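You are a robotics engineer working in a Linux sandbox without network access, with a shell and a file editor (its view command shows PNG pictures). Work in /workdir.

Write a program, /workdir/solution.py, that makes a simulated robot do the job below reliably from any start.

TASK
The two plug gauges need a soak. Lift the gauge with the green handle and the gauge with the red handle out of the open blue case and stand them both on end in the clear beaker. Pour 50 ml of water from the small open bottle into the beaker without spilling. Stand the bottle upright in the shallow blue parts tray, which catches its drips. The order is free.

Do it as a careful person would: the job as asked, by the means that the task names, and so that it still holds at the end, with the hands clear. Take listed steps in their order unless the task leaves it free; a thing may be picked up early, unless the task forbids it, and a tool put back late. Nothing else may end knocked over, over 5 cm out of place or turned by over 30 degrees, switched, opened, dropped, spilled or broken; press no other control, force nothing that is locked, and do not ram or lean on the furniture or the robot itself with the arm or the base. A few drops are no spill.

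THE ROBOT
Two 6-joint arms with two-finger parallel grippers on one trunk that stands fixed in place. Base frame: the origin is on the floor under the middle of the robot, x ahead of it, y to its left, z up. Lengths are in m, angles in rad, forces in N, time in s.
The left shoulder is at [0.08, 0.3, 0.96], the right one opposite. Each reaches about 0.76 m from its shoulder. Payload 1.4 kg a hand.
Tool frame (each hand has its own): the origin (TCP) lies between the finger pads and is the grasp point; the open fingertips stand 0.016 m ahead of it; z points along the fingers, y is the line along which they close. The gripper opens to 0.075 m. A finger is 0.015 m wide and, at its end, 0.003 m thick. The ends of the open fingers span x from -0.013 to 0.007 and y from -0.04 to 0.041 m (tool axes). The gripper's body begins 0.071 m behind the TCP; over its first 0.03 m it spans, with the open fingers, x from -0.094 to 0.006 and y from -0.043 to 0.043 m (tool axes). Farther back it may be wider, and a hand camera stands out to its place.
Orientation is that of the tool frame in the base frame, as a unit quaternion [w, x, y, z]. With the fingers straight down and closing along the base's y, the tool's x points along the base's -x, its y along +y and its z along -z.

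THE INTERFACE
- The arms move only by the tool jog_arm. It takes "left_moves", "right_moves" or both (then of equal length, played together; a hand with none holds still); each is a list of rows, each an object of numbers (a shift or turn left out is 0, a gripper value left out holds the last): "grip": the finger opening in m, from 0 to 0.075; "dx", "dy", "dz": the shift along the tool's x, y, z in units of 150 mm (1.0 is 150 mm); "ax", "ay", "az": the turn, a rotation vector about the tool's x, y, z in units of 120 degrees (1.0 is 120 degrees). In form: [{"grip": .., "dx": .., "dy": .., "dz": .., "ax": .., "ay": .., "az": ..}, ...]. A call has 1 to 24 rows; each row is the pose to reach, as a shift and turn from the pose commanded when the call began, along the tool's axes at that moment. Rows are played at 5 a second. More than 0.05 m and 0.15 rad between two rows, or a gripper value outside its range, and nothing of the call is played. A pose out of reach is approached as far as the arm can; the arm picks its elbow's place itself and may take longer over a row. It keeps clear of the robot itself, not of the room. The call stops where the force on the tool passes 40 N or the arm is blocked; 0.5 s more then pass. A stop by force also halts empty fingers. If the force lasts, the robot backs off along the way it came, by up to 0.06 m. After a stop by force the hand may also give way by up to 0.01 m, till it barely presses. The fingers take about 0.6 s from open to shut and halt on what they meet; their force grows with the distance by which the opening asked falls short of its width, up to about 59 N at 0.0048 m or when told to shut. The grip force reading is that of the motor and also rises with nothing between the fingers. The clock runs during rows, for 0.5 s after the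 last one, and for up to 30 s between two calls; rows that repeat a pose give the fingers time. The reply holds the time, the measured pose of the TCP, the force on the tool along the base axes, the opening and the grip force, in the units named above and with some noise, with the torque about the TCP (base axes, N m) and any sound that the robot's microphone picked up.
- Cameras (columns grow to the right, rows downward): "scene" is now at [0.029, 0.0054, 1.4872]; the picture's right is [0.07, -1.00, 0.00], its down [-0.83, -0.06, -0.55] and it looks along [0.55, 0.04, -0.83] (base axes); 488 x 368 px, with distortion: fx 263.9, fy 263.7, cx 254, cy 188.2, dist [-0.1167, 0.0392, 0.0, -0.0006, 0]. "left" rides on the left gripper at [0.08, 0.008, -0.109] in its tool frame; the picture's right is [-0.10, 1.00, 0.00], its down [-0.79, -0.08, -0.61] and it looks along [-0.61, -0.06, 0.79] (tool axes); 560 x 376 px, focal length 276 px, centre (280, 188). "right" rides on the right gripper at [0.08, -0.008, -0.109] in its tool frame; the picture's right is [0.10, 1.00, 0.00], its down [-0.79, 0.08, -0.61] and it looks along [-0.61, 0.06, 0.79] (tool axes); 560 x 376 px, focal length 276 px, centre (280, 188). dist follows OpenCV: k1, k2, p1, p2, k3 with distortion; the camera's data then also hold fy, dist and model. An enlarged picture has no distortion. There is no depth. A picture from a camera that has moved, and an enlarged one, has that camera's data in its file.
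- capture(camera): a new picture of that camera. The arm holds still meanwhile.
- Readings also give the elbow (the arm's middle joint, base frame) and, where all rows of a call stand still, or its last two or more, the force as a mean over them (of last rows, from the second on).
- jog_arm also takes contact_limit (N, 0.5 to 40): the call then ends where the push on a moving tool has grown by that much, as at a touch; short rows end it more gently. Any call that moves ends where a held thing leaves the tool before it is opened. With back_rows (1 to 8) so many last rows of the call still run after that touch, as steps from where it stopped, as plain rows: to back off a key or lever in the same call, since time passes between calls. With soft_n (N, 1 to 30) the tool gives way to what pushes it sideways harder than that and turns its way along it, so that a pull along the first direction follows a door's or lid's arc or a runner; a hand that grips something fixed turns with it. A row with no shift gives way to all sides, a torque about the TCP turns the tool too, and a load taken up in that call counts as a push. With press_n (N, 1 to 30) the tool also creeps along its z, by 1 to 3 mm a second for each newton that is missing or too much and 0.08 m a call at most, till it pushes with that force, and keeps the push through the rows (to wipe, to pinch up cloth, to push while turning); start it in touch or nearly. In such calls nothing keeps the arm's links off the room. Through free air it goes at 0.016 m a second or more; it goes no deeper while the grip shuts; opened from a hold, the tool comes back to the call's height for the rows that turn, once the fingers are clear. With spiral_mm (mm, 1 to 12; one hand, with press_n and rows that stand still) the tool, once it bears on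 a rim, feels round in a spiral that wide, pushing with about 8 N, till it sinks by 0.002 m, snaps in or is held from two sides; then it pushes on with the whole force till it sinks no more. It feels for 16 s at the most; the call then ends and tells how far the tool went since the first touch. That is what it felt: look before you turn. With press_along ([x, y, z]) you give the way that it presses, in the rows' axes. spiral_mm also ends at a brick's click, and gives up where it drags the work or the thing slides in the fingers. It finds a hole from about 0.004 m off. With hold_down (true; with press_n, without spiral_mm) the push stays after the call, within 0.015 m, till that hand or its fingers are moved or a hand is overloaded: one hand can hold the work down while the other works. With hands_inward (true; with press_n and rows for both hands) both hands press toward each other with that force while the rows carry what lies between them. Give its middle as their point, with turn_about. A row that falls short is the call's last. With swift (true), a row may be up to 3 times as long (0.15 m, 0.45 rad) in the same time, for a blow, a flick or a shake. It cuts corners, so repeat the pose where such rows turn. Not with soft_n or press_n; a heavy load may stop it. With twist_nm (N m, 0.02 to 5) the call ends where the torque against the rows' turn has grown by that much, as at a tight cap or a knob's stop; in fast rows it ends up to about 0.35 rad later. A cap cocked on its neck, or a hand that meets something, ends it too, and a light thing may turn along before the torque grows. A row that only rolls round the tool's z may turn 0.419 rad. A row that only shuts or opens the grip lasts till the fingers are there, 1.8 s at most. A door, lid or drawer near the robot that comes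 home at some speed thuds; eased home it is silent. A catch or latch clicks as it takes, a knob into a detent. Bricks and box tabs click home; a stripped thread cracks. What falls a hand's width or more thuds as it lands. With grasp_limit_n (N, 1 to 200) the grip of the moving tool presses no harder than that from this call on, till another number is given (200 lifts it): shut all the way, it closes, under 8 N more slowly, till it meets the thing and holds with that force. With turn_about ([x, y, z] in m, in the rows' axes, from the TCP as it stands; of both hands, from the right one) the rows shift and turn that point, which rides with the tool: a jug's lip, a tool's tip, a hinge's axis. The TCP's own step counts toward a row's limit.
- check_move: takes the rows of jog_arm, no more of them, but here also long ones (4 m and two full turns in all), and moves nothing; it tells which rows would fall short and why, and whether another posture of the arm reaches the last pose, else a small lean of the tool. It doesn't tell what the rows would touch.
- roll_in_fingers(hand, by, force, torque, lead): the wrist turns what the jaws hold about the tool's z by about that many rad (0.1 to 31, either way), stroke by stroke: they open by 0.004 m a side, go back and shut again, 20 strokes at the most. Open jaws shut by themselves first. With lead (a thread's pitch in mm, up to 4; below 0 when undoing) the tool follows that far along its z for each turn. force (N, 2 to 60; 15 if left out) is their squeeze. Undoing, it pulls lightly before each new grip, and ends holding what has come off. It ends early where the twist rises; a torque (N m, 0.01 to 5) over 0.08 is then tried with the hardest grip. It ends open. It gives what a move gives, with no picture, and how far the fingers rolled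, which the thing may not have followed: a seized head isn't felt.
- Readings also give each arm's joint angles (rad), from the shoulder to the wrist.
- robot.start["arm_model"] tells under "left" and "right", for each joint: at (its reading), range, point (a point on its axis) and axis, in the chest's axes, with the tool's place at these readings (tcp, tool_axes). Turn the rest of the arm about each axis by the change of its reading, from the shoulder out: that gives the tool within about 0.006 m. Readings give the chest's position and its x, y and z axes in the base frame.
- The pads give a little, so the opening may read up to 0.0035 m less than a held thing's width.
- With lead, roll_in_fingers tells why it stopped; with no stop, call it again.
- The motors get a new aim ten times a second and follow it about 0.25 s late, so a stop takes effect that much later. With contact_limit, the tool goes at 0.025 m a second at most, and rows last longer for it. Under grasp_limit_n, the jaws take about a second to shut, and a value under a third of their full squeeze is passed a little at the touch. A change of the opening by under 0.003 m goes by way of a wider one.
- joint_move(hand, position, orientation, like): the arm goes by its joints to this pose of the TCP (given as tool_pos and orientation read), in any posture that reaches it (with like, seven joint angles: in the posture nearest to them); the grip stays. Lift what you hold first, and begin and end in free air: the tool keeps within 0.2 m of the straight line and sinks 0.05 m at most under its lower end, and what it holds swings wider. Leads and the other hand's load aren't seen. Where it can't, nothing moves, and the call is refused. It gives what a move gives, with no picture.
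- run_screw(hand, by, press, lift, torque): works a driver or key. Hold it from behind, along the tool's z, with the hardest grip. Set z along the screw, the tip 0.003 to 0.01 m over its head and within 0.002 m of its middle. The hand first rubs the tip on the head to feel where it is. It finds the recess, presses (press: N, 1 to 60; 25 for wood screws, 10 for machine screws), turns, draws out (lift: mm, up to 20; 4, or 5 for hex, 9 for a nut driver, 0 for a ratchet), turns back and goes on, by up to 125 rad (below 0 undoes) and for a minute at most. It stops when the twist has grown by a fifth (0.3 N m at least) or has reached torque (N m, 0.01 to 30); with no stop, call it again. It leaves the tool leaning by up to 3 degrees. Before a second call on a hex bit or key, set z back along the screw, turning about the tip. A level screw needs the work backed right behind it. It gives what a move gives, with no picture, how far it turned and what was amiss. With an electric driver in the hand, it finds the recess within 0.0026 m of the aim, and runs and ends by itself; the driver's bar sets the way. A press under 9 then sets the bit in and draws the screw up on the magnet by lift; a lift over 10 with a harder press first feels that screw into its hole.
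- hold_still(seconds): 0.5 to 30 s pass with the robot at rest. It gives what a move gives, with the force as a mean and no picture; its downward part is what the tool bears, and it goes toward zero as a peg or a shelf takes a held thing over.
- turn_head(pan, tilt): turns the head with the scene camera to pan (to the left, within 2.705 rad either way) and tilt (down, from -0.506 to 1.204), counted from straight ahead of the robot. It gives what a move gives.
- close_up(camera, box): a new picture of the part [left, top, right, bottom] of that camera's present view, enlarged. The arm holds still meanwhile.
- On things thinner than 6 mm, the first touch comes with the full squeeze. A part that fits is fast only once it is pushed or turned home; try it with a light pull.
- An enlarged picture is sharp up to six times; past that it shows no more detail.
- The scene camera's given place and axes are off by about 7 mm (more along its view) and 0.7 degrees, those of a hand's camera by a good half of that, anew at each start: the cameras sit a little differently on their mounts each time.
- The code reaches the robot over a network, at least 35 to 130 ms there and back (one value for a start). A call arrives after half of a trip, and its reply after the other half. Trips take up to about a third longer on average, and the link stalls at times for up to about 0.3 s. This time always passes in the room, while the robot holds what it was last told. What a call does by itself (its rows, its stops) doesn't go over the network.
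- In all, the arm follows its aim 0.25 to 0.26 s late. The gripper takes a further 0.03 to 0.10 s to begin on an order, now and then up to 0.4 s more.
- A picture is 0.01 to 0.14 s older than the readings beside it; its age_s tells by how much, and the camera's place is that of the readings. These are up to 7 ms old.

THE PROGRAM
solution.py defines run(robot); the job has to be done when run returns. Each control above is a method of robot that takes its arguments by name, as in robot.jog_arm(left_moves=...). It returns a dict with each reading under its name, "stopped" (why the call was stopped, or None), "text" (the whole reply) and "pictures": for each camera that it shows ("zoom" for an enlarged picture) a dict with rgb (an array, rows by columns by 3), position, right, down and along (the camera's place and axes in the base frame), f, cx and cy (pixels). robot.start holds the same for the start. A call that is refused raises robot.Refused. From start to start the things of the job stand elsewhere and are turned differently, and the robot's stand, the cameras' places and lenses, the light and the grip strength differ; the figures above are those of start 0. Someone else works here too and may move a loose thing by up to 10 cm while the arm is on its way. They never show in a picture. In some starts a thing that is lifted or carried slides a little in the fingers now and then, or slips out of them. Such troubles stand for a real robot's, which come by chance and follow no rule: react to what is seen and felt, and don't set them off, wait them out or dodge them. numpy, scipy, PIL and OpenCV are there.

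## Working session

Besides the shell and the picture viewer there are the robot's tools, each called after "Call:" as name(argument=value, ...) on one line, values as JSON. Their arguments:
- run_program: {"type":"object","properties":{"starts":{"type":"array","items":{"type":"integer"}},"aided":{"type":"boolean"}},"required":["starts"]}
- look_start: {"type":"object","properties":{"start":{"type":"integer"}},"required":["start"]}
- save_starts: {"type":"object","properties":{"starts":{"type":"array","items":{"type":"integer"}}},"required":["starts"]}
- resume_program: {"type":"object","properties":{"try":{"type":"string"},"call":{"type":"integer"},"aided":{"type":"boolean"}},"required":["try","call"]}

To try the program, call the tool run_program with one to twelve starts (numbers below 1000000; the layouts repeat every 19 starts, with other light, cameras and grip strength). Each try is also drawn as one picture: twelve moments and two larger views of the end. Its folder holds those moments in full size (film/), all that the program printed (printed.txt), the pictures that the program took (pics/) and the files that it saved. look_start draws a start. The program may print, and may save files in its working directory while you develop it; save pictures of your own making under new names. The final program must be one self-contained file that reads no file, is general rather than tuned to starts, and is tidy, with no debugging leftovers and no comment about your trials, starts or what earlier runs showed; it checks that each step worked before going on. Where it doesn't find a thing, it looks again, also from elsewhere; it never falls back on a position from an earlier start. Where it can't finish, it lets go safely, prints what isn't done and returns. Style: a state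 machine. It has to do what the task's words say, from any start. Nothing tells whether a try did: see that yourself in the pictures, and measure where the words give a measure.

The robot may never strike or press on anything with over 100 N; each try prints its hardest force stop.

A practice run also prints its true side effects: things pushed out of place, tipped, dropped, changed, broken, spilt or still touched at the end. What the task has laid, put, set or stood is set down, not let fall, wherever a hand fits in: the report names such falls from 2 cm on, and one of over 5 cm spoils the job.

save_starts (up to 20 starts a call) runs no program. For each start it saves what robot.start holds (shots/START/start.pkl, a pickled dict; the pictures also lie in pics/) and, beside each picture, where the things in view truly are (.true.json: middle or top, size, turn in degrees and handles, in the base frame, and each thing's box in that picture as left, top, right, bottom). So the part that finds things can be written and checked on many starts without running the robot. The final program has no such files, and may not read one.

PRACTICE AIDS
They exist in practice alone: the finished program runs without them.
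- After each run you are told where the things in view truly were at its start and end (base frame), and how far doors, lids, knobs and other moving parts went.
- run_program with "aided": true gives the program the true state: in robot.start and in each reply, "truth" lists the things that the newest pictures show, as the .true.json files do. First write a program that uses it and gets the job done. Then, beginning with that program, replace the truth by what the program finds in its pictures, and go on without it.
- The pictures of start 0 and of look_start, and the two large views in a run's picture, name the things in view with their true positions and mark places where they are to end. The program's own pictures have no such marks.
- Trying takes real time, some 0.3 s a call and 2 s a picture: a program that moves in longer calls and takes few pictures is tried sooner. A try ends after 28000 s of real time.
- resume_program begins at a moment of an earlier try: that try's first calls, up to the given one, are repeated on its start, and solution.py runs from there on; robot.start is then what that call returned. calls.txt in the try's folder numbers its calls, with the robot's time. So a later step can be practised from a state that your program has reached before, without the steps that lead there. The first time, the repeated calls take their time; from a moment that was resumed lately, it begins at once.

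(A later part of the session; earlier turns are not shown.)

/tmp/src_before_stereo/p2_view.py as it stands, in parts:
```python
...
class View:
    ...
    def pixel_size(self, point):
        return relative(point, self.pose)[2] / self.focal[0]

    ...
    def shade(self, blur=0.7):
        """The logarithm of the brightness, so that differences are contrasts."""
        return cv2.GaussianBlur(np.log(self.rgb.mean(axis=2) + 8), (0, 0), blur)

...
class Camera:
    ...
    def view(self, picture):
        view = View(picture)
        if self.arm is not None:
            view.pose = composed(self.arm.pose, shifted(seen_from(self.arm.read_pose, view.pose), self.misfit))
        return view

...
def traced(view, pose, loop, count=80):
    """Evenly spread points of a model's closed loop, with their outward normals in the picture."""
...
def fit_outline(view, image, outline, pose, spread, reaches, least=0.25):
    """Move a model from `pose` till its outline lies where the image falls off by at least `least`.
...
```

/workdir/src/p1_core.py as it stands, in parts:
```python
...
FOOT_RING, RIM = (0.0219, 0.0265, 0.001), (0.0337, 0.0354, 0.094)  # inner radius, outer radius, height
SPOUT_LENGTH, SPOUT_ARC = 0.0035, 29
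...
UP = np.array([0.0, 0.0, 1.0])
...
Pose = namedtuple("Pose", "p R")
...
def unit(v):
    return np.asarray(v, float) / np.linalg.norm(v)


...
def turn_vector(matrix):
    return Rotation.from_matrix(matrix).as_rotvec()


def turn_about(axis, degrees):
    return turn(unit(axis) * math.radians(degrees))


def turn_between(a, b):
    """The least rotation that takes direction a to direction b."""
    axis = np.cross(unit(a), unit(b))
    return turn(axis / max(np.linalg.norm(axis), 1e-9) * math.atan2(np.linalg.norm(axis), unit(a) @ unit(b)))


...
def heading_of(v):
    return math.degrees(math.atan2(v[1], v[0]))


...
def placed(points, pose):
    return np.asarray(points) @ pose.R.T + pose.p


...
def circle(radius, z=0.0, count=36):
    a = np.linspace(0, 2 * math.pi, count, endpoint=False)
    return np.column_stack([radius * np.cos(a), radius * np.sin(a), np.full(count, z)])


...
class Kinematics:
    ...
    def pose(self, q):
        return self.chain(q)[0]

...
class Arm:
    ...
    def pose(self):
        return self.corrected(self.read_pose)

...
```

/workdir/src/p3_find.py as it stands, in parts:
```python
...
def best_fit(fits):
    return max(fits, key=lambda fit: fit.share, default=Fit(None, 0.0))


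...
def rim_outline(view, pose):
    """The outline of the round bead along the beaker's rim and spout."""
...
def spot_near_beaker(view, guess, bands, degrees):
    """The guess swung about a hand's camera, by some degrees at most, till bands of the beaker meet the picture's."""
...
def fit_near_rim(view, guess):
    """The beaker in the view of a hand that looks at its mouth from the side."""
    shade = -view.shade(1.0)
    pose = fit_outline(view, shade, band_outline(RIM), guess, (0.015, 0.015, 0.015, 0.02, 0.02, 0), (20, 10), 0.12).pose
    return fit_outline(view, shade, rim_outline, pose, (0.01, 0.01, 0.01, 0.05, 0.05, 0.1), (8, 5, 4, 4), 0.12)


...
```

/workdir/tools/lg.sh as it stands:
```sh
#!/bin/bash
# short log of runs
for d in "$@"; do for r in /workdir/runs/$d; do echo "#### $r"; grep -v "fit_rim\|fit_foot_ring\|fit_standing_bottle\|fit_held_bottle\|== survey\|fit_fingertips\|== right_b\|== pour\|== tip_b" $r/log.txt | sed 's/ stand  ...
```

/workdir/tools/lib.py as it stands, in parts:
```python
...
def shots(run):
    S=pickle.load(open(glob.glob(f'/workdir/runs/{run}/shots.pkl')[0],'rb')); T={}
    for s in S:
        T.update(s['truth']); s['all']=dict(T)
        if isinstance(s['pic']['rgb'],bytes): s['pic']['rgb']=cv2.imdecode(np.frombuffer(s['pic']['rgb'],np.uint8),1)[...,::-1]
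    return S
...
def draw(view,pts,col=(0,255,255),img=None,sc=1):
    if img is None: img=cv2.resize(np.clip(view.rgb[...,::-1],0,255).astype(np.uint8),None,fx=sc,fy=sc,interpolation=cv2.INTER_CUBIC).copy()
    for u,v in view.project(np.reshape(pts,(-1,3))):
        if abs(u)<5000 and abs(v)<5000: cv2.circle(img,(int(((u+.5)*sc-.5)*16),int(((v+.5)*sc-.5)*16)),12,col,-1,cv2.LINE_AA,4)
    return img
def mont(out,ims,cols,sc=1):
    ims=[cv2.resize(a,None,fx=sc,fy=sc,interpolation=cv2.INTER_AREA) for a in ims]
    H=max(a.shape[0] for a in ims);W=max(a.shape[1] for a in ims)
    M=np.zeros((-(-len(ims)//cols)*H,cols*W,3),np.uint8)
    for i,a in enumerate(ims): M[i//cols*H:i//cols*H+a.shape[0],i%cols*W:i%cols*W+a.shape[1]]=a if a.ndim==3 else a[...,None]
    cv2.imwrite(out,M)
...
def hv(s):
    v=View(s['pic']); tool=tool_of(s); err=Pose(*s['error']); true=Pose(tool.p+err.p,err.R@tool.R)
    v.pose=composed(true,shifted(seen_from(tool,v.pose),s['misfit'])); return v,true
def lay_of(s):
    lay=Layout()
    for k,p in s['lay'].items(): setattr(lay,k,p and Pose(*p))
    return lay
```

```bash
cd /workdir && W=200 tools/lg.sh 024_start7 024_start4
```

```text
#### /workdir/runs/024_start7
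[0 0s] == get_ready look round
[0 3s] set_gap left 0.0601 short [-0.2  0.1 -1.6] beaker [0.512  0.0278]
[1 4s] set_gap left 0.02 short [ 0.8  0.5 -1.3] beaker [0.512  0.0278]
[2 9s] set_gap right 0.06 short [-0.8  0.2 -0.2] beaker [0.512  0.0278]
[3 10s] set_gap right 0.0201 short [-0.1 -0.4 -0.5] beaker [0.512  0.0278]
[8 19s] inspect_beaker ml 0.0 
[8 19s] == seek_gauge red
[10 19s] fit_lying_gauge [ 0.5048 -0.1359] 0.99 est-true [13.8 14.1 -0. ]
[10 19s] plan_slant 34
[10 19s] == grip_gauge red
[12 34s] fit_near_gauge [-14.6   2.8   5.7] -88.7
[13 38s] fit_near_gauge [-0.2  0.2  5.4] -88.8
[13 46s] lower_till_touch True at [ 0.4911 -0.1515  0.904 ] lag 2.5 pressing [ 0.7  1.7 10.2] steps [ 3.8  2.5  3.3  0.5 -0.   0.2]
[13 48s] squeeze right 0.0139 short [ 4.5  2.5 10.3]
[14 50s] fit_held_gauge [ 3.3 -0.   2.1] 0.1deg 0.85 end [41.2 -2.2 18.2] slant -12 est-true [-18.3  -2.    5.5] lean 89 true tilt 28 z [0.911, 0.931] at [ -22.  -177.8]
[14 50s] == lay_gauge red
[15 59s] fit_held_gauge [ 0.7 -0.  -0.5] 0.2deg 0.74 end [40.6 -1.6 18.1] slant -12 est-true [-14.3  -1.4  -0.7] lean 92 true tilt 22 z [1.012, 1.031] at [ -73.  -317.8]
[16 70s] lower_till_touch True at [ 0.4416 -0.2818  0.8945] lag -0.2 pressing [0.7 1.  7.2] steps [3.1 2.4 2.9 3.4 2.6 1.7 0.2 0.3]
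[16 73s] set_gap right 0.0286 short [0.  0.2 5.3] beaker [0.512  0.0278]
[16 74s] == grip_gauge red
[17 83s] fit_near_gauge [-1.  -3.9  8.5] 80.0
[17 91s] lower_till_touch True at [ 0.4338 -0.3339  0.9003] lag -0.3 pressing [ 0.7 -0.2  8.3] steps [3.  2.6 0.2 0.3 0.2]
[17 92s] squeeze right 0.0136 short [2.8 0.5 7.9]
[18 94s] fit_held_gauge [ 0.4  0.  -2.9] 1.8deg 0.86 end [-0.8 -2.   9. ] slant 34 est-true [-18.   -5.6   8.3] lean 91 true tilt 31 z [0.903, 0.924] at [ -71.  -316.8]
[18 94s] == post_watch red
[18 94s] plan_watch -62/40
[21 100s] fit_near_rim 0.38 el 23 rim off [-4.4  9.9  5.9]
[21 100s] learn_error [18.9 -1.1 -6.4] [-1.6  0.1  0. ] scene off [15.7  4.2  0. ]
[21 100s] SETBACK the hand's camera does not see the beaker where it was
[21 100s] == recover red
[21 109s] SETBACK the right arm stopped short: stopped in row 3 (right hand): the held thing left the tool; the commanded pose is now the measured one
[21 109s] == recover look round
[25 114s] inspect_beaker ml 0.0 
[25 114s] == seek_gauge red
[27 114s] fit_lying_gauge [ 0.428 -0.332] 0.91 est-true [-0.  -8.   0.5]
[27 114s] plan_slant 34
[27 114s] == grip_gauge red
[29 127s] fit_near_gauge [-8.8 -3.  11.8] 51.5
[30 128s] fit_near_gauge [-0.5 -2.1 12.1] 51.2
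[30 135s] lower_till_touch True at [ 0.3988 -0.3605  0.902 ] lag -0.2 pressing [-0.4  0.7  7. ] steps [3.6 0.8 0.1 0.2]
[30 137s] squeeze right 0.0137 short [ 2.6 -0.9  6.9]
[31 138s] fit_held_gauge [ 0.6  0.  -2.7] 1.7deg 0.89 end [-0.7 -2.   9.1] slant 34 est-true [-17.1  -5.    9.2] lean 91 true tilt 30 z [0.904, 0.925] at [ -86.  -351.8]
[31 138s] == post_watch red
[31 138s] plan_watch -62/40
[34 144s] fit_near_rim 0.43 el 24 rim off [-3.6  8.7  5.2]
[34 144s] learn_error [18.2 -0.9 -4.4] [-1.2  0.2  0. ] scene off [15.7  4.2  0. ]
[37 144s] == carry_gauge red
[37 144s] plan_gauge_stand 45/34 /34 /34 score 16.9 room 7.5 [] foot [14.  -0.3 12. ] lean 0
[37 155s] == aim_gauge red
[38 155s] fit_held_gauge [-1.7  0.   1.5] 0.0deg 0.76 end [-2.  -0.4  8.2] slant 34 est-true [-18.3  -3.5   9.7] lean 0 true tilt 88 z [0.994, 1.075] at [29.  14.2]
[41 155s] cross_sights shares [np.float64(0.54), np.float64(0.47)] discord 3.1 lean [-0.8 -0.1]
[41 155s] sight_gauge 45/35 by 18.4 error [18.3  1.7 -5.6] [-0.2  0.9  0. ] est-true [-0.6 -1.9  4. ]
[41 155s] plan_gauge_stand 45/34 /34 /34 score 18.5 room 6.6 [] foot [16.  -0.3 12. ] lean 0
[41 160s] creep off [-1.1 -0.8  2.1] lag [-0.9 -1.8 -4.3] elbow 0.97
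[42 160s] fit_held_gauge [-0. -0. -0.] 0.2deg 0.71 end [-2.  -0.5  8.2] slant 34 est-true [-1.2 -1.4  4. ] lean 1 true tilt 88 z [1.001, 1.081] at [11.  11.2]
[45 160s] cross_sights shares [np.float64(0.52), np.float64(0.94)] discord 2.4 lean [-3.4  0.7]
[45 160s] sight_gauge 47/36 by 5.9 error [ 22.3   0.8 -11.3] [ 1.   3.3 -0. ] est-true [ 0.8 -1.3 -1.8]
[45 160s] plan_gauge_stand 45/34 /34 /34 score 18.4 room 6.5 [] foot [16.  -0.3 12. ] lean 0
[45 160s] == stand_gauge red
[45 166s] creep off [ 0.2 -0.1  2. ] lag [ 0.1 -1.3 -6.5] elbow 1.27
[48 166s] cross_sights shares [np.float64(0.62), np.float64(0.96)] discord 1.5 lean [-1.4 -0.7]
[48 166s] sight_gauge 45/35 by 1.1 error [ 21.7   1.  -11.2] [ 1.1  3.9 -0. ] est-true [ 0.1 -0.6 -1.1]
[48 172s] creep off [-0.1 -0.3  1.1] lag [-0.9 -1.9 -3.8] elbow 1.52
[48 174s] set_gap right 0.0188 short [-0.6 -1.6 -5.7] beaker [0.512  0.0278]
[52 190s] find_standing_gauge red foot [11.   8.7  4. ] top [11.   8.7 84. ] lean 0 est-true [-2.   0.4 -0. ] true tilt 90 z [0.884, 0.964] at [13.   8.2]
[52 190s] inspect_beaker ml 0.0 
[52 190s] == seek_gauge green
[54 190s] fit_lying_gauge [ 0.5561 -0.1361] 0.84 est-true [15.1 13.9 -0. ]
[54 190s] plan_slant 34
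[54 190s] == grip_gauge green
[56 206s] fit_near_gauge [-16.3   1.6   0.9] -89.0
[57 208s] fit_near_gauge [0.8 0.7 2.5] -88.6
[57 216s] lower_till_touch True at [ 0.5415 -0.1378  0.9069] lag 3.5 pressing [ 3.1  1.5 10.3] steps [0.5 3.8 2.3 1.1 0.5]
[57 218s] squeeze right 0.0136 short [2.4 1.7 9.9]
[58 219s] fit_held_gauge [2.1 0.  1.5] 0.5deg 0.68 end [27.7 -1.7 15.4] slant -12 est-true [-17.9  -2.3   7.4] lean 90 true tilt 28 z [0.911, 0.931] at [  29.  -177.8]
[58 219s] == lay_gauge green
[59 229s] fit_held_gauge [ 0.7 -0.  -0.5] 0.1deg 0.65 end [27.  -1.2 15.3] slant -12 est-true [-14.   -1.    1.9] lean 92 true tilt 8 z [1.014, 1.031] at [ -71.  -316.8]
[60 239s] lower_till_touch True at [ 0.4421 -0.2955  0.8964] lag 2.1 pressing [3. 1. 9.] steps [2.  3.8 2.1 2.8 2.9 2.3 0.1 1. ]
[60 241s] set_gap right 0.0291 short [2.4 1.2 6.9] beaker [0.512  0.0278]
[60 243s] == grip_gauge green
[61 252s] fit_near_gauge [ 1.5 -4.   8.6] 80.3
[61 259s] lower_till_touch True at [ 0.4395 -0.3323  0.9002] lag 1.4 pressing [1.2 0.7 8.2] steps [3.3 2.9 1.2 0.4 0.3]
[61 261s] squeeze right 0.0137 short [2.5 0.8 8.1]
[62 262s] fit_held_gauge [-0.8  0.  -2.6] 2.1deg 0.95 end [-1.8 -1.6  8.4] slant 34 est-true [-17.9  -5.4   7.7] lean 91 true tilt 31 z [0.905, 0.925] at [ -66.  -316.8]
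[62 262s] == post_watch green
[62 262s] plan_watch -62/40
[65 268s] fit_near_rim 0.45 el 24 rim off [-1.8  3.1  2.3]
[65 268s] learn_error [14.4  4.6 -2.6] [-1.2 -0.7  0. ] scene off [15.6  4.3  0. ]
[68 268s] == carry_gauge green
[68 268s] plan_gauge_stand 34/34 /34 /34 score 13.1 room 4.4 [4.4] foot [-4.1 -2.9 16. ] lean 0
[68 279s] == aim_gauge green
[69 279s] fit_held_gauge [-1.8  0.   2. ] 0.6deg 0.65 end [-3.2  0.2  7.4] slant 34 est-true [ 1.  -0.4 -2.2] lean 1 true tilt 91 z [1.004, 1.085] at [-6.  -2.8]
[72 279s] cross_sights shares [np.float64(0.53), np.float64(0.76)] discord 1.7 lean [ 0.4 -1. ]
[72 279s] sight_gauge 33/34 by 2.2 error [ 20.9   0.3 -10. ] [-0.2  2.  -0. ] est-true [ 0.6 -1.8 -0.9]
[72 279s] plan_gauge_stand 33/37 /37 /37 score 13.1 room 4.0 [4.3] foot [-8.   0.1 16. ] lean 3
[72 279s] == stand_gauge green
[72 285s] creep off [ 1.   0.1 -7.8] lag [-0.3  0.5 -6.1] elbow 1.34
[75 285s] cross_sights shares [np.float64(0.47), np.float64(0.57)] discord 0.1 lean [-2.5 -2.3]
[75 285s] sight_gauge 33/37 by 2.4 error [ 19.4   2.2 -11.6] [-0.2  0.9  0. ] est-true [ 1.6 -0.8 -1.5]
[75 291s] creep off [ 0.6 -0.1  1.6] lag [-0.  -0.2 -2.1] elbow 1.51
[75 292s] set_gap right 0.0186 short [-0.1  0.1 -2.5] beaker [0.512  0.0278]
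[79 308s] find_standing_gauge red foot [11.   8.7  4. ] top [11.   8.7 84. ] lean 0 est-true [-2.   0.4 -0. ] true tilt 90 z [0.884, 0.964] at [13.   8.2]
[79 308s] find_standing_gauge green foot [-9.3 -3.6  4. ] top [-9.3 -3.6 84. ] lean 0 est-true [-1.3  1.1 -0. ] true tilt 90 z [0.884, 0.964] at [-8.  -4.8]
[79 308s] inspect_beaker ml 0.0 
[79 308s] == finish look round
#### /workdir/runs/024_start4
[0 0s] == get_ready look round
[0 3s] set_gap left 0.0599 short [-0.4 -0.1 -1.5] beaker [0.6115 0.0276]
[1 4s] set_gap left 0.0199 short [-0.4 -0.7 -1.2] beaker [0.6115 0.0276]
[2 9s] set_gap right 0.06 short [-0.4 -0.6 -0.2] beaker [0.6115 0.0276]
[3 10s] set_gap right 0.0199 short [-0.4 -0.3 -0.2] beaker [0.6115 0.0276]
[8 19s] inspect_beaker ml 0.0 
[8 19s] == seek_gauge red
[10 19s] fit_lying_gauge [ 0.5425 -0.1683] 0.89 est-true [ 1.5 31.7 -0. ]
[10 19s] plan_slant 30
[10 19s] == grip_gauge red
[12 35s] fit_near_gauge [ -1.6 -18.7  -5.9] -86.8
[13 36s] fit_near_gauge [-1.4 -0.3  0. ] -86.6
[13 44s] lower_till_touch True at [ 0.5375 -0.2031  0.9014] lag -0.7 pressing [-0.8  1.3  8. ] steps [5.2 2.7 0.5 0.1 0.1 0.6]
[13 45s] squeeze right 0.012 short [-0.2  2.3  7.3]
[14 47s] fit_held_gauge [ 0.5  0.  -1.6] 0.0deg 0.89 end [43.5  1.6  9.1] slant 0 est-true [  0.4 -16.4   0.3] lean 90 true tilt 7 z [0.92, 0.938] at [ -70.5 -228.6]
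[14 47s] == lay_gauge red
[15 56s] fit_held_gauge [-3.7 -0.   1.6] 0.6deg 0.65 end [47.2 -0.2  9.1] slant 0 est-true [  4.  -19.6   4. ] lean 92 true tilt 20 z [0.999, 1.028] at [-128.5 -346.6]
[16 65s] lower_till_touch True at [ 0.4844 -0.3127  0.8972] lag -0.3 pressing [-0.   1.4  7.1] steps [3.9 2.8 3.  0.1 3.4 0.3 0.1]
[16 67s] set_gap right 0.029 short [-0.2  1.5  4.7] beaker [0.6115 0.0276]
[16 68s] == grip_gauge red
[17 78s] fit_near_gauge [-2.2  1.4  5.6] 79.6
[17 87s] lower_till_touch True at [ 0.4739 -0.361   0.8963] lag 3.1 pressing [ 0.7 -0.4  9.9] steps [5.1 2.3 3.8 2.1 0.4 0.4 0.1]
[17 89s] squeeze right 0.0138 short [ 2.5 -0.6  9.8]
[18 90s] fit_held_gauge [ 2.9 -0.  -0.4] 1.9deg 0.85 end [ 0.9  0.5 10.2] slant 30 est-true [ -3.1 -14.    4.3] lean 90 true tilt 29 z [0.909, 0.93] at [-125.5 -349.6]
[18 90s] == post_watch red
[18 90s] plan_watch -61/40
[21 96s] fit_near_rim 0.59 el 24 rim off [  8.3 -12.7  -6.8]
[21 96s] learn_error [-0.1 17.3  1. ] [ 2.9 -0.   0. ] scene off [-1.6 18.6  0. ]
[24 96s] == carry_gauge red
[24 96s] plan_gauge_stand 46/30 /25 /18 score 16.5 room 6.6 [] foot [16.  -0.3 12. ] lean 0
[24 106s] == aim_gauge red
[25 106s] fit_held_gauge [-1.4 -0.   0.2] 0.9deg 0.39 end [-0.3  0.3  9.5] slant 30 est-true [  2.2 -18.4   4.9] lean 11 true tilt 98 z [0.989, 1.071] at [ 0.5 21.4]
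[28 106s] cross_sights shares [np.float64(0.88), np.float64(0.94)] discord 0.2 lean [ 4.5 10.6]
[28 106s] sight_gauge 48/19 by 19.3 error [ 0.9 16.  -6. ] [2.3 2.  0.6] est-true [ 1.5 -1.6 -1. ]
[28 106s] plan_gauge_stand 46/30 /25 /18 score 18.1 room 6.7 [] foot [16.  -0.1 12. ] lean 0
[28 111s] creep off [ 0.6 -1.5 -1.1] lag [ 1.3 -1.2 -7. ] elbow 1.03
[29 111s] fit_held_gauge [0.5 0.  0.3] 0.5deg 0.50 end [0.1 0.3 9.7] slant 30 est-true [ 3.3 -3.5  0.2] lean 11 true tilt 100 z [0.999, 1.081] at [1.5 7.4]
[32 111s] cross_sights shares [np.float64(0.83), np.float64(0.84)] discord 2.3 lean [6.7 9.6]
[32 111s] sight_gauge 46/18 by 4.0 error [-1.9 17.3 -5.3] [3.7 2.  0.8] est-true [ 0.5 -1.2  1.2]
[32 111s] plan_gauge_stand 46/30 /25 /18 score 18.1 room 6.7 [] foot [16.  -0.1 12. ] lean 0
[32 111s] == stand_gauge red
[32 117s] creep off [-0.4  0.1 -6.2] lag [-0.2 -3.2 -5.4] elbow 0.93
[35 117s] cross_sights shares [np.float64(0.77), np.float64(0.9)] discord 1.0 lean [2.4 3.5]
[35 117s] sight_gauge 46/26 by 4.2 error [ 1.6 14.1 -6. ] [4.1 2.4 0.8] est-true [ 1.5 -0.7 -1.2]
[35 123s] creep off [ 0.3 -0.  -3.5] lag [ 0.4 -2.9 -6.3] elbow 0.91
[35 124s] set_gap right 0.0186 short [ 0.6 -2.5 -5.9] beaker [0.6115 0.0276]
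[39 140s] find_standing_gauge red foot [8.6 8.3 4. ] top [ 8.6  8.3 84. ] lean 0 est-true [-1.9 -0.  -0. ] true tilt 90 z [0.884, 0.964] at [10.5  8.4]
[39 140s] inspect_beaker ml 0.0 
[39 140s] == seek_gauge green
[41 140s] fit_lying_gauge [ 0.5941 -0.1677] 0.68 est-true [ 2.1 32.3 -0. ]
[41 140s] plan_slant 34
[41 140s] == grip_gauge green
[43 158s] fit_near_gauge [  0.1 -19.5  -2.7] -87.6
[44 159s] fit_near_gauge [-2.1 -0.5 -0.9] -86.6
[44 166s] lower_till_touch True at [ 0.59   -0.2054  0.9045] lag 1.7 pressing [ 1.4 -0.4  8.6] steps [1.9 1.2 4.  0.3 0.7]
[44 168s] squeeze right 0.0122 short [ 3.3 -0.4  9.7]
[45 169s] fit_held_gauge [-2.8  0.  -1.4] 0.2deg 0.47 end [46.8  1.4  9.3] slant 0 est-true [ -0.4 -16.8   6.4] lean 90 true tilt 20 z [0.916, 0.935] at [ -17.5 -227.6]
[45 169s] == lay_gauge green
[46 178s] fit_held_gauge [-2.6  0.   1. ] 0.6deg 0.42 end [49.3  0.7  9.3] slant 0 est-true [  3.6 -20.2   7.7] lean 93 true tilt 16 z [1.003, 1.028] at [-128.5 -347.6]
[47 189s] lower_till_touch True at [ 0.4858 -0.3111  0.9015] lag 5.7 pressing [ 1.1 -0.3 14.2] steps [6.6 2.8 2.5 1.7 1.4 0.2 0.2 0.1]
[47 190s] set_gap right 0.0292 short [ 1.3 -0.4 11.7] beaker [0.6115 0.0276]
[47 192s] == grip_gauge green
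[48 201s] fit_near_gauge [-1.9  1.4  3.9] 79.2
[48 210s] lower_till_touch True at [ 0.475  -0.3613  0.8964] lag 2.5 pressing [ 1.3  0.6 10.4] steps [4.4 2.5 2.9 2.5 0.4 0.3 0.1]
[48 211s] squeeze right 0.0135 short [ 3.6  1.1 10. ]
[49 213s] fit_held_gauge [ 1.   0.  -0.4] 3.0deg 0.94 end [-0.3  1.   9.4] slant 34 est-true [ -3.8 -14.1   4.3] lean 91 true tilt 30 z [0.908, 0.929] at [-123.5 -349.6]
[49 213s] == post_watch green
[49 213s] plan_watch -61/40
[52 218s] fit_near_rim 0.60 el 23 rim off [  7.8 -12.2  -6.7]
[52 218s] learn_error [-0.1 16.9  0.4] [ 2.8 -0.2  0. ] scene off [-1.5 18.5  0. ]
[55 218s] == carry_gauge green
[55 218s] plan_gauge_stand 35/34 /29 /22 score 12.7 room 4.1 [4.1] foot [-5.8  6.2 16. ] lean 0
[55 223s] SETBACK the right arm stopped short: stopped in row 3 (right hand): the held thing left the tool; the commanded pose is now the measured one
[55 223s] == recover green
[59 233s] find_standing_gauge red foot [8.6 8.3 4. ] top [ 8.6  8.3 84. ] lean 0 est-true [-1.9 -0.  -0. ] true tilt 90 z [0.884, 0.964] at [10.5  8.4]
[59 233s] inspect_beaker ml 0.0 
[59 233s] == seek_gauge green
[61 233s] fit_lying_gauge [ 0.4707 -0.363 ] 0.85 est-true [0.7 9.  0.5]
[61 233s] plan_slant 34
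[61 233s] == grip_gauge green
[63 249s] fit_near_gauge [ -5.6 -19.1   5.4] 80.2
[64 251s] fit_near_gauge [-1.  -1.8  3.4] 80.4
[64 259s] lower_till_touch True at [ 0.4565 -0.4141  0.8975] lag 0.7 pressing [-0.3 -0.   8.6] steps [ 4.2  2.2  3.1  0.2 -0.   0.4]
[64 261s] squeeze right 0.0134 short [-0.2  1.   7.8]
[65 262s] fit_held_gauge [ 1.  -0.   0.1] 1.0deg 0.88 end [-0.4  0.6  9.4] slant 34 est-true [ -4.1 -14.1   5.2] lean 90 true tilt 31 z [0.904, 0.925] at [-141.5 -402.6]
[65 262s] == post_watch green
[65 262s] plan_watch -61/40
[68 268s] fit_near_rim 0.62 el 24 rim off [  6.5 -12.   -6.4]
[68 268s] learn_error [ 0.5 16.6 -0.2] [ 2.7 -0.1  0. ] scene off [-1.6 18.5  0. ]
[71 268s] == carry_gauge green
[71 268s] plan_gauge_stand 46/34 /29 /22 score 13.0 room 4.3 [4.1] foot [-6.   3.1 16. ] lean 0
[71 278s] == aim_gauge green
[72 278s] fit_held_gauge [-1.3  0.  -0.8] 1.6deg 0.65 end [-1.5 -0.9  8.7] slant 34 est-true [-1.  -1.  -0.8] lean 11 true tilt 98 z [0.999, 1.081] at [-13.5  -9.6]
[75 278s] cross_sights shares [np.float64(0.68), np.float64(0.84)] discord 1.1 lean [6.9 7.4]
[75 278s] sight_gauge 45/24 by 4.2 error [ 0.8 17.3 -5.3] [1.6 1.  0.4] est-true [ 1.4 -1.7 -1.1]
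[75 278s] plan_gauge_stand 45/34 /29 /22 score 13.6 room 5.2 [5.6] foot [-8. -0. 19.] lean 0
[75 278s] == stand_gauge green
[75 284s] creep off [-0.1  0.7 -5.4] lag [ 1.  -2.3 -4.2] elbow 1.01
[78 284s] cross_sights shares [np.float64(0.5), np.float64(0.98)] discord 0.9 lean [1.7 5.1]
[78 284s] sight_gauge 46/29 by 2.0 error [ 1.7 15.5 -7.5] [3.8 2.  0.5] est-true [ 0.9 -1.4 -1.8]
[78 289s] creep off [0.4 0.6 0.5] lag [ 0.8 -1.4 -3.2] elbow 0.94
[78 290s] set_gap right 0.0194 short [ 1.9 -1.2 -2.6] beaker [0.6115 0.0276]
[82 306s] find_standing_gauge red foot [11.   8.7  4. ] top [11.   8.7 84. ] lean 0 est-true [ 0.4  0.3 -0. ] true tilt 90 z [0.884, 0.964] at [10.5  8.4]
[82 306s] find_standing_gauge green foot [-8.5 -5.3  4. ] top [-8.5 -5.3 84. ] lean 0 est-true [-1.   0.4 -0. ] true tilt 90 z [0.884, 0.964] at [-7.5 -5.6]
[82 306s] inspect_beaker ml 0.0 
[82 306s] == finish look round
```

```bash
cd /workdir && cat > /tmp/v1.py <<'EOF'
exec(open('/workdir/tools/lib.py').read())
ims=[]
for run in sys.argv[1:]:
    S=shots(run)
    for i,s in enumerate(S):
        if s['tag']=='post_watch' and s['cam']=='left' and s['zoom'] and S[i-1]['cam']=='left' and not S[i-1]['zoom'] and S[i-2]['cam']=='scene' and not S[i-2]['zoom']:
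            w,_=hv(S[i-1]); v,_=hv(s); lay=lay_of(s)
            g=spot_near_beaker(w,lay.beaker,[RIM,FOOT_RING],10); f=fit_near_rim(v,g)
            im=draw(v,placed(rim_outline(v,f.pose)[:,:3],f.pose))
            cv2.putText(im,f'{run} {i} {f.share:.2f}',(5,20),0,.6,(0,0,255),2)
            if len(ims)<12: ims+=[draw(w,placed(np.r_[circle(.035,.094),circle(.024)],g)),im]
mont('/workdir/view/a.png',ims,4,.85)
EOF
python /tmp/v1.py 024_start7 024_start4
```

```text
(no output)
```

View /workdir/view/a.png

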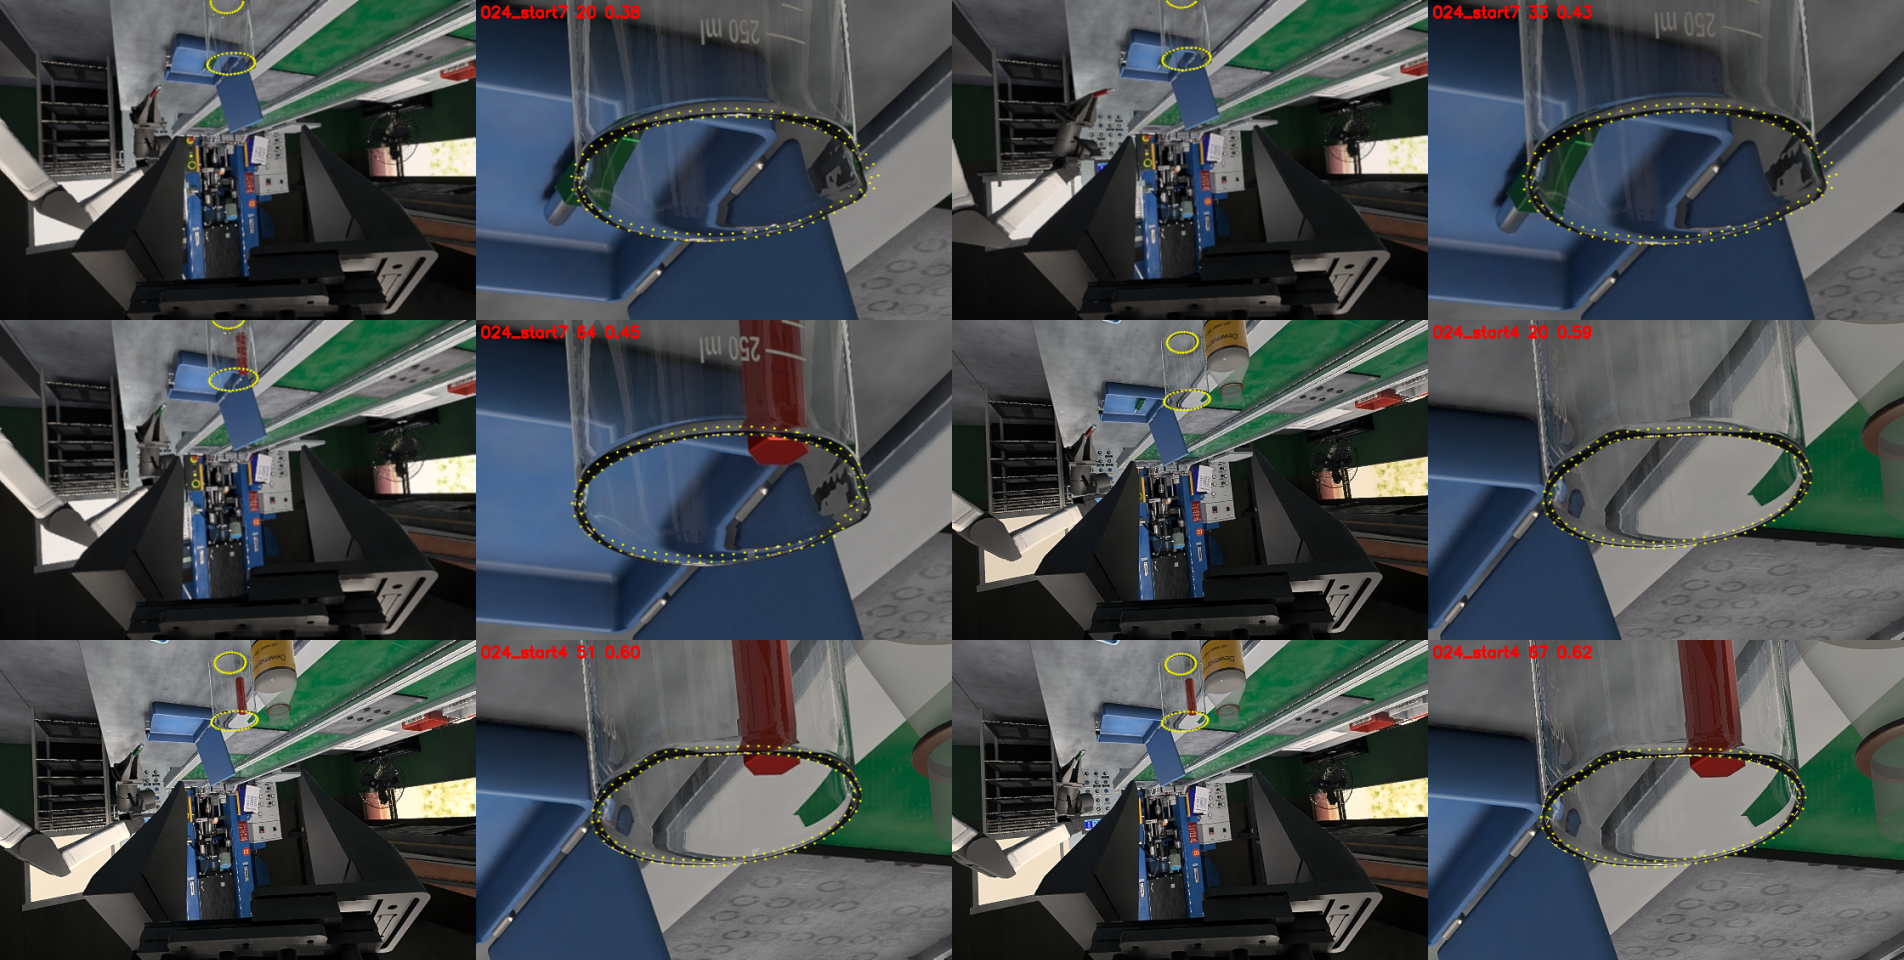

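```bash
cd /workdir && cat > /tmp/v2.py <<'EOF'
exec(open('/workdir/tools/lib.py').read())
ims=[]
for run,i in (('024_start7',20),('024_start4',20)):
    S=shots(run); s=S[i]
    w,_=hv(S[i-1]); v,_=hv(s); lay=lay_of(s)
    g=spot_near_beaker(w,lay.beaker,[RIM,FOOT_RING],10)
    print(heading_of(lay.beaker.R[:,0]),s['all']['sample beaker']['yaw'])
    fits=[fit_near_rim(v,Pose(g.p,g.R@turn_about(UP,a))) for a in range(0,360,30)]
    for f in fits: print(round(f.share,2),round(heading_of(f.pose.R[:,0])),1000*(placed(RIM[2]*UP,f.pose)-placed(RIM[2]*UP,g))@v.pose.R,np.degrees(f.pose.R[:,2]@v.pose.R).round(1))
    f=best_fit(fits)
    ims+=[draw(v,np.zeros((0,3)),sc=2)[150:650,150:1050],draw(v,placed(rim_outline(v,f.pose)[:,:3],f.pose),sc=2)[150:650,150:1050]]
mont('/workdir/view/a.png',ims,2,1)
EOF
python /tmp/v2.py
```

```text
25.348884485788258 -173.0
0.38 18 [  0.6229   5.3203 -11.0725] [ 3.  57.2 -1.3]
0.4 57 [ 0.1409  3.5838 -6.5123] [ 3.  57.2 -1.9]
0.43 74 [-0.0124  2.0068 -2.8189] [ 1.7 57.3 -1.1]
0.33 119 [ 0.2642  3.626  -7.0457] [ 3.2 57.2 -1.9]
0.36 146 [ 0.8016  4.0597 -7.2869] [ 3.7 57.2 -1.4]
0.55 167 [0.5668 1.0147 1.3346] [ 4.  57.  -3.9]
0.4 -151 [ 0.1444  3.8332 -7.3856] [ 3.4 57.2 -1.7]
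0.46 -123 [  1.4952   4.8852 -10.8097] [ 1.6 57.3 -0.7]
0.41 -98 [ 0.2833  3.4669 -6.5702] [ 3.1 57.2 -1.8]
0.46 -73 [ 0.913   4.076  -6.9596] [ 2.8 57.2 -2.6]
0.42 -35 [-0.1029  2.7123 -5.6057] [ 3.7 57.2 -1.2]
0.43 2 [ 0.2058  3.5834 -7.1233] [ 3.3 57.2 -1.5]
138.7194418329201 -43.0
0.59 139 [ 1.4535 -6.3147 15.2961] [ 5.5 56.8 -5. ]
0.52 167 [ 1.6771 -6.7587 16.8717] [ 5.9 56.8 -5. ]
0.49 -168 [ 1.2115 -5.0316 11.2668] [ 5.1 56.9 -4.9]
0.57 -142 [ 1.4256 -6.1448 14.5289] [ 5.1 56.8 -5.2]
0.57 -103 [ 1.4701 -6.5787 15.6668] [ 5.  56.8 -5.1]
0.55 -76 [ 1.3619 -6.2219 14.8167] [ 5.3 56.8 -5.2]
0.63 -32 [ 1.2744 -6.1779 14.6123] [ 5.5 56.8 -5. ]
0.63 -27 [ 1.2862 -6.0488 14.1505] [ 5.5 56.8 -5. ]
0.51 21 [ 1.1497 -6.8967 16.8196] [ 5.4 56.8 -5.4]
0.52 46 [ 1.016  -6.9741 17.2111] [ 5.  56.8 -5.4]
0.59 65 [ 0.9932 -7.8174 20.0487] [ 4.7 56.8 -5.6]
0.52 106 [ 1.3093 -6.719  15.814 ] [ 5.4 56.7 -5.8]
```

View /workdir/view/a.png

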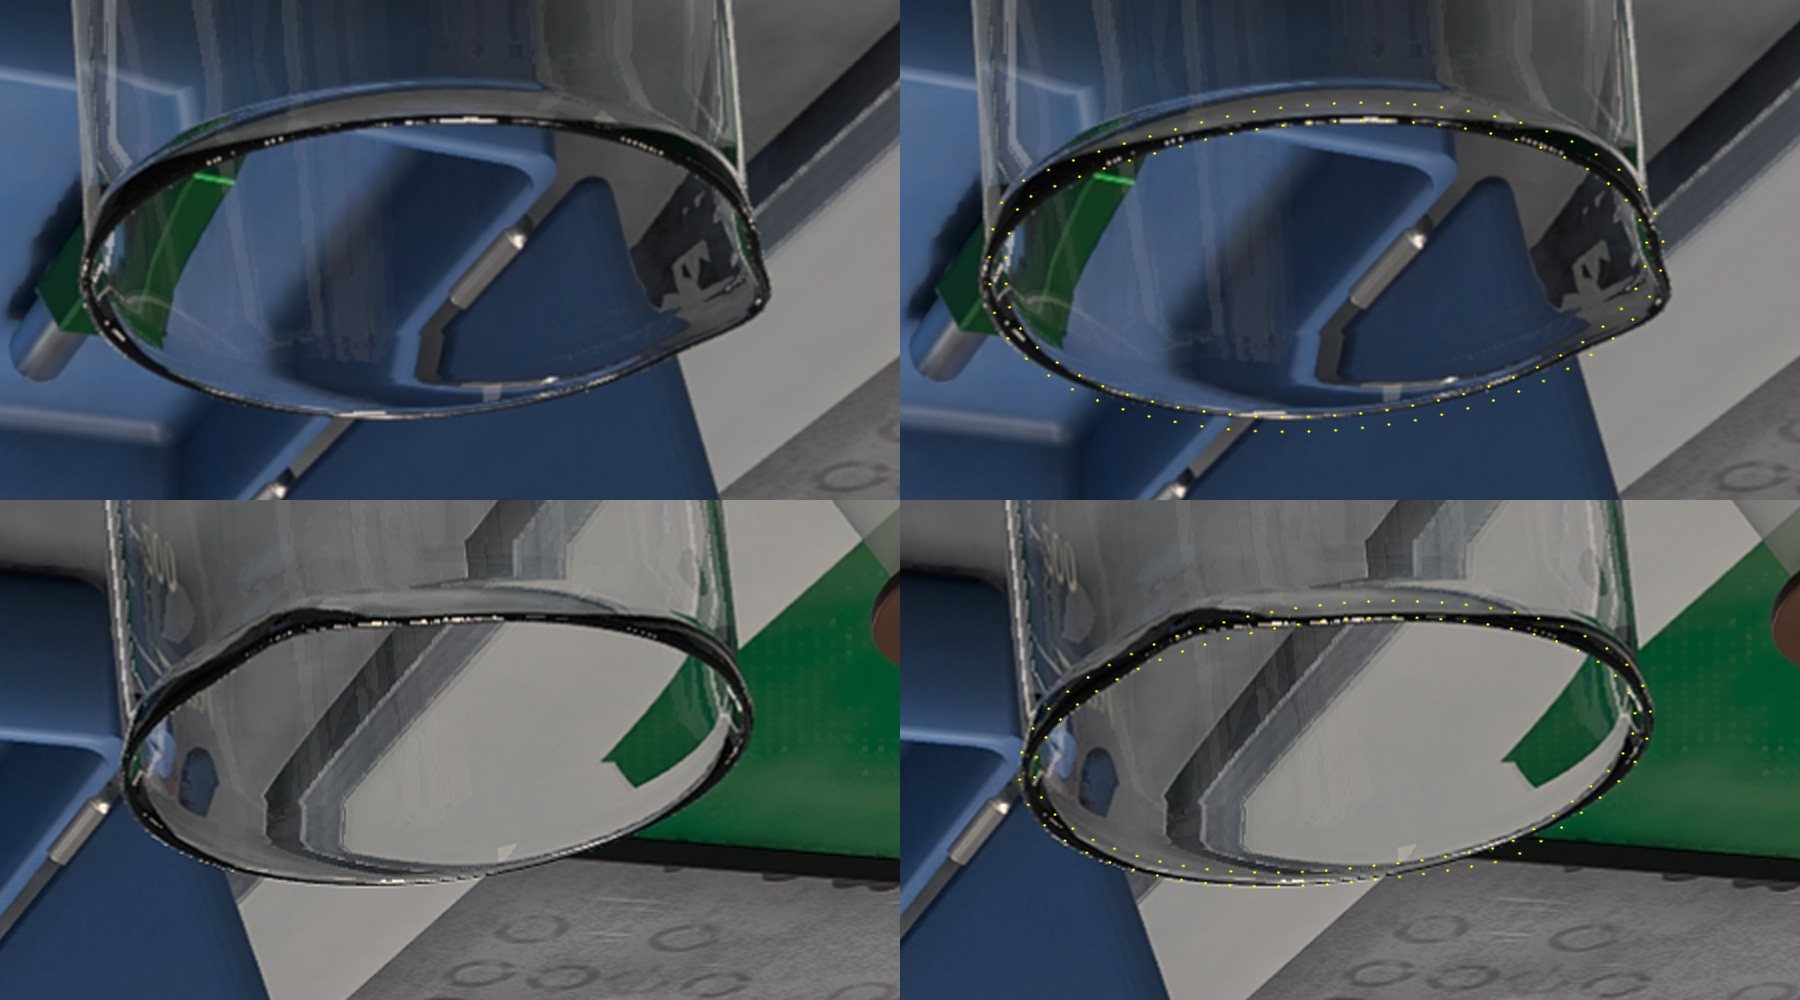

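```bash
cd /workdir && cat > /tmp/v3.py <<'EOF'
exec(open('/workdir/tools/lib.py').read())
def rim_line(width,mid=0.03455,height=0.094):
    def outline(view,pose):
        spout = SPOUT_LENGTH * np.clip(1 - np.abs((np.arange(0, 360, 3) + 180) % 360 - 180) / SPOUT_ARC, 0, 1) ** 1.5
        marks = traced(view, pose, circle(mid + spout, height, 120), 60)
        across = width / 2 * marks[:, 3:] @ view.pose.R[:, :2].T @ pose.R
        return np.concatenate([np.c_[marks[:, :3] + side * across, side * marks[:, 3:]] for side in (-1, 1)])
    return outline
def dark_lines(view,size,w):
    width = 2 * int(w / size) + 3
    return np.minimum(cv2.morphologyEx(view.shade(0.5), cv2.MORPH_BLACKHAT, np.ones((width, width))), 0.3)
def fitb(view,guess,width,w):
    im=dark_lines(view,view.pixel_size(guess.p),w)
    ol=rim_line(width)
    pose = fit_outline(view, im, ol, guess, (0.015, 0.015, 0.015, 0.02, 0.02, 0), (20, 10), 0.1).pose
    return best_fit(fit_outline(view, im, ol, Pose(pose.p,pose.R@turn_about(UP,a)), (0.01, 0.01, 0.01, 0.05, 0.05, 0.2), (8, 5, 4, 4), 0.1) for a in range(0,360,30))
ims=[]
for run,idx in (('024_start7',(20,33,64)),('024_start4',(20,51,67))):
    S=shots(run)
    for i in idx:
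        s=S[i]; w,_=hv(S[i-1]); v,_=hv(s); lay=lay_of(s)
        g=spot_near_beaker(w,lay.beaker,[RIM,FOOT_RING],10)
        ray=turn_between(UP,placed(RIM[2]*UP,g)-v.pose.p); side=unit(np.cross(UP,ray[:,2])); ray=np.column_stack([side,np.cross(ray[:,2],side),ray[:,2]])
        out=''
        for width,ww in ((0.0017,0.002),(0.001,0.002),(0.0007,0.001)):
            f=fitb(v,g,width,ww)
            out+=f" | {f.share:.2f} yaw {heading_of(f.pose.R[:,0]):4.0f} {(1000*(placed(RIM[2]*UP,f.pose)-placed(RIM[2]*UP,g))@ray).round(1)} {np.degrees(turn_vector(turn_between(UP,f.pose.R[:,2]))@ray).round(1)}"
            if width==0.001: ims.append(draw(v,placed(rim_line(width)(v,f.pose)[:,:3],f.pose),sc=2)[150:650,150:1050])
        print(i,out)
mont('/workdir/view/a.png',ims,2,.9)
EOF
python /tmp/v3.py
```

```text
20  | 0.49 yaw    6 [-0.2  1.  -1.3] [ 0.2 -0.  -0. ] | 0.54 yaw  156 [-0.1  1.4 -1.6] [ 0.1 -0.  -0.1] | 0.59 yaw   58 [ 0.1  1.3 -5.4] [ 0.2 -0.  -0.1]
33  | 0.53 yaw   69 [-0.2  1.  -2.6] [0.6 0.3 0.5] | 0.56 yaw  -70 [-0.   1.1 -1.1] [0.2 0.  0.1] | 0.62 yaw   12 [ 0.   1.2 -1.8] [-0.2  0.   0.1]
64  | 0.54 yaw   69 [-0.6  1.3 -1.7] [0.5 0.2 0.4] | 0.58 yaw    6 [-0.5  1.5 -1.7] [ 0.2 -0.1 -0.1] | 0.60 yaw   40 [-1.4  1.3  7.5] [-0.5 -0.4 -0.8]
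20  | 0.52 yaw  135 [ 1.6 -0.9 14.3] [-2.2 -0.5 -1.2] | 0.57 yaw  135 [ 1.7 -0.6 11.2] [-1.7 -0.5 -1.4] | 0.63 yaw  135 [ 1.8 -0.5 11.5] [-2.  -0.5 -1.4]
51  | 0.57 yaw  135 [ 1.4 -1.  14.3] [-2.2 -0.5 -1.2] | 0.57 yaw   48 [ 0.4 -1.1 13.4] [-2.9 -0.1 -0.2] | 0.67 yaw  135 [ 1.5 -0.6 11.9] [-2.  -0.5 -1.4]
67  | 0.58 yaw  135 [ 0.3 -1.  13.7] [-2.2 -0.5 -1.4] | 0.60 yaw -164 [-1.  -1.  13.6] [-3.1  0.   0.1] | 0.61 yaw   31 [-0.2 -0.8 17.2] [-2.9 -0.3 -0.8]
```

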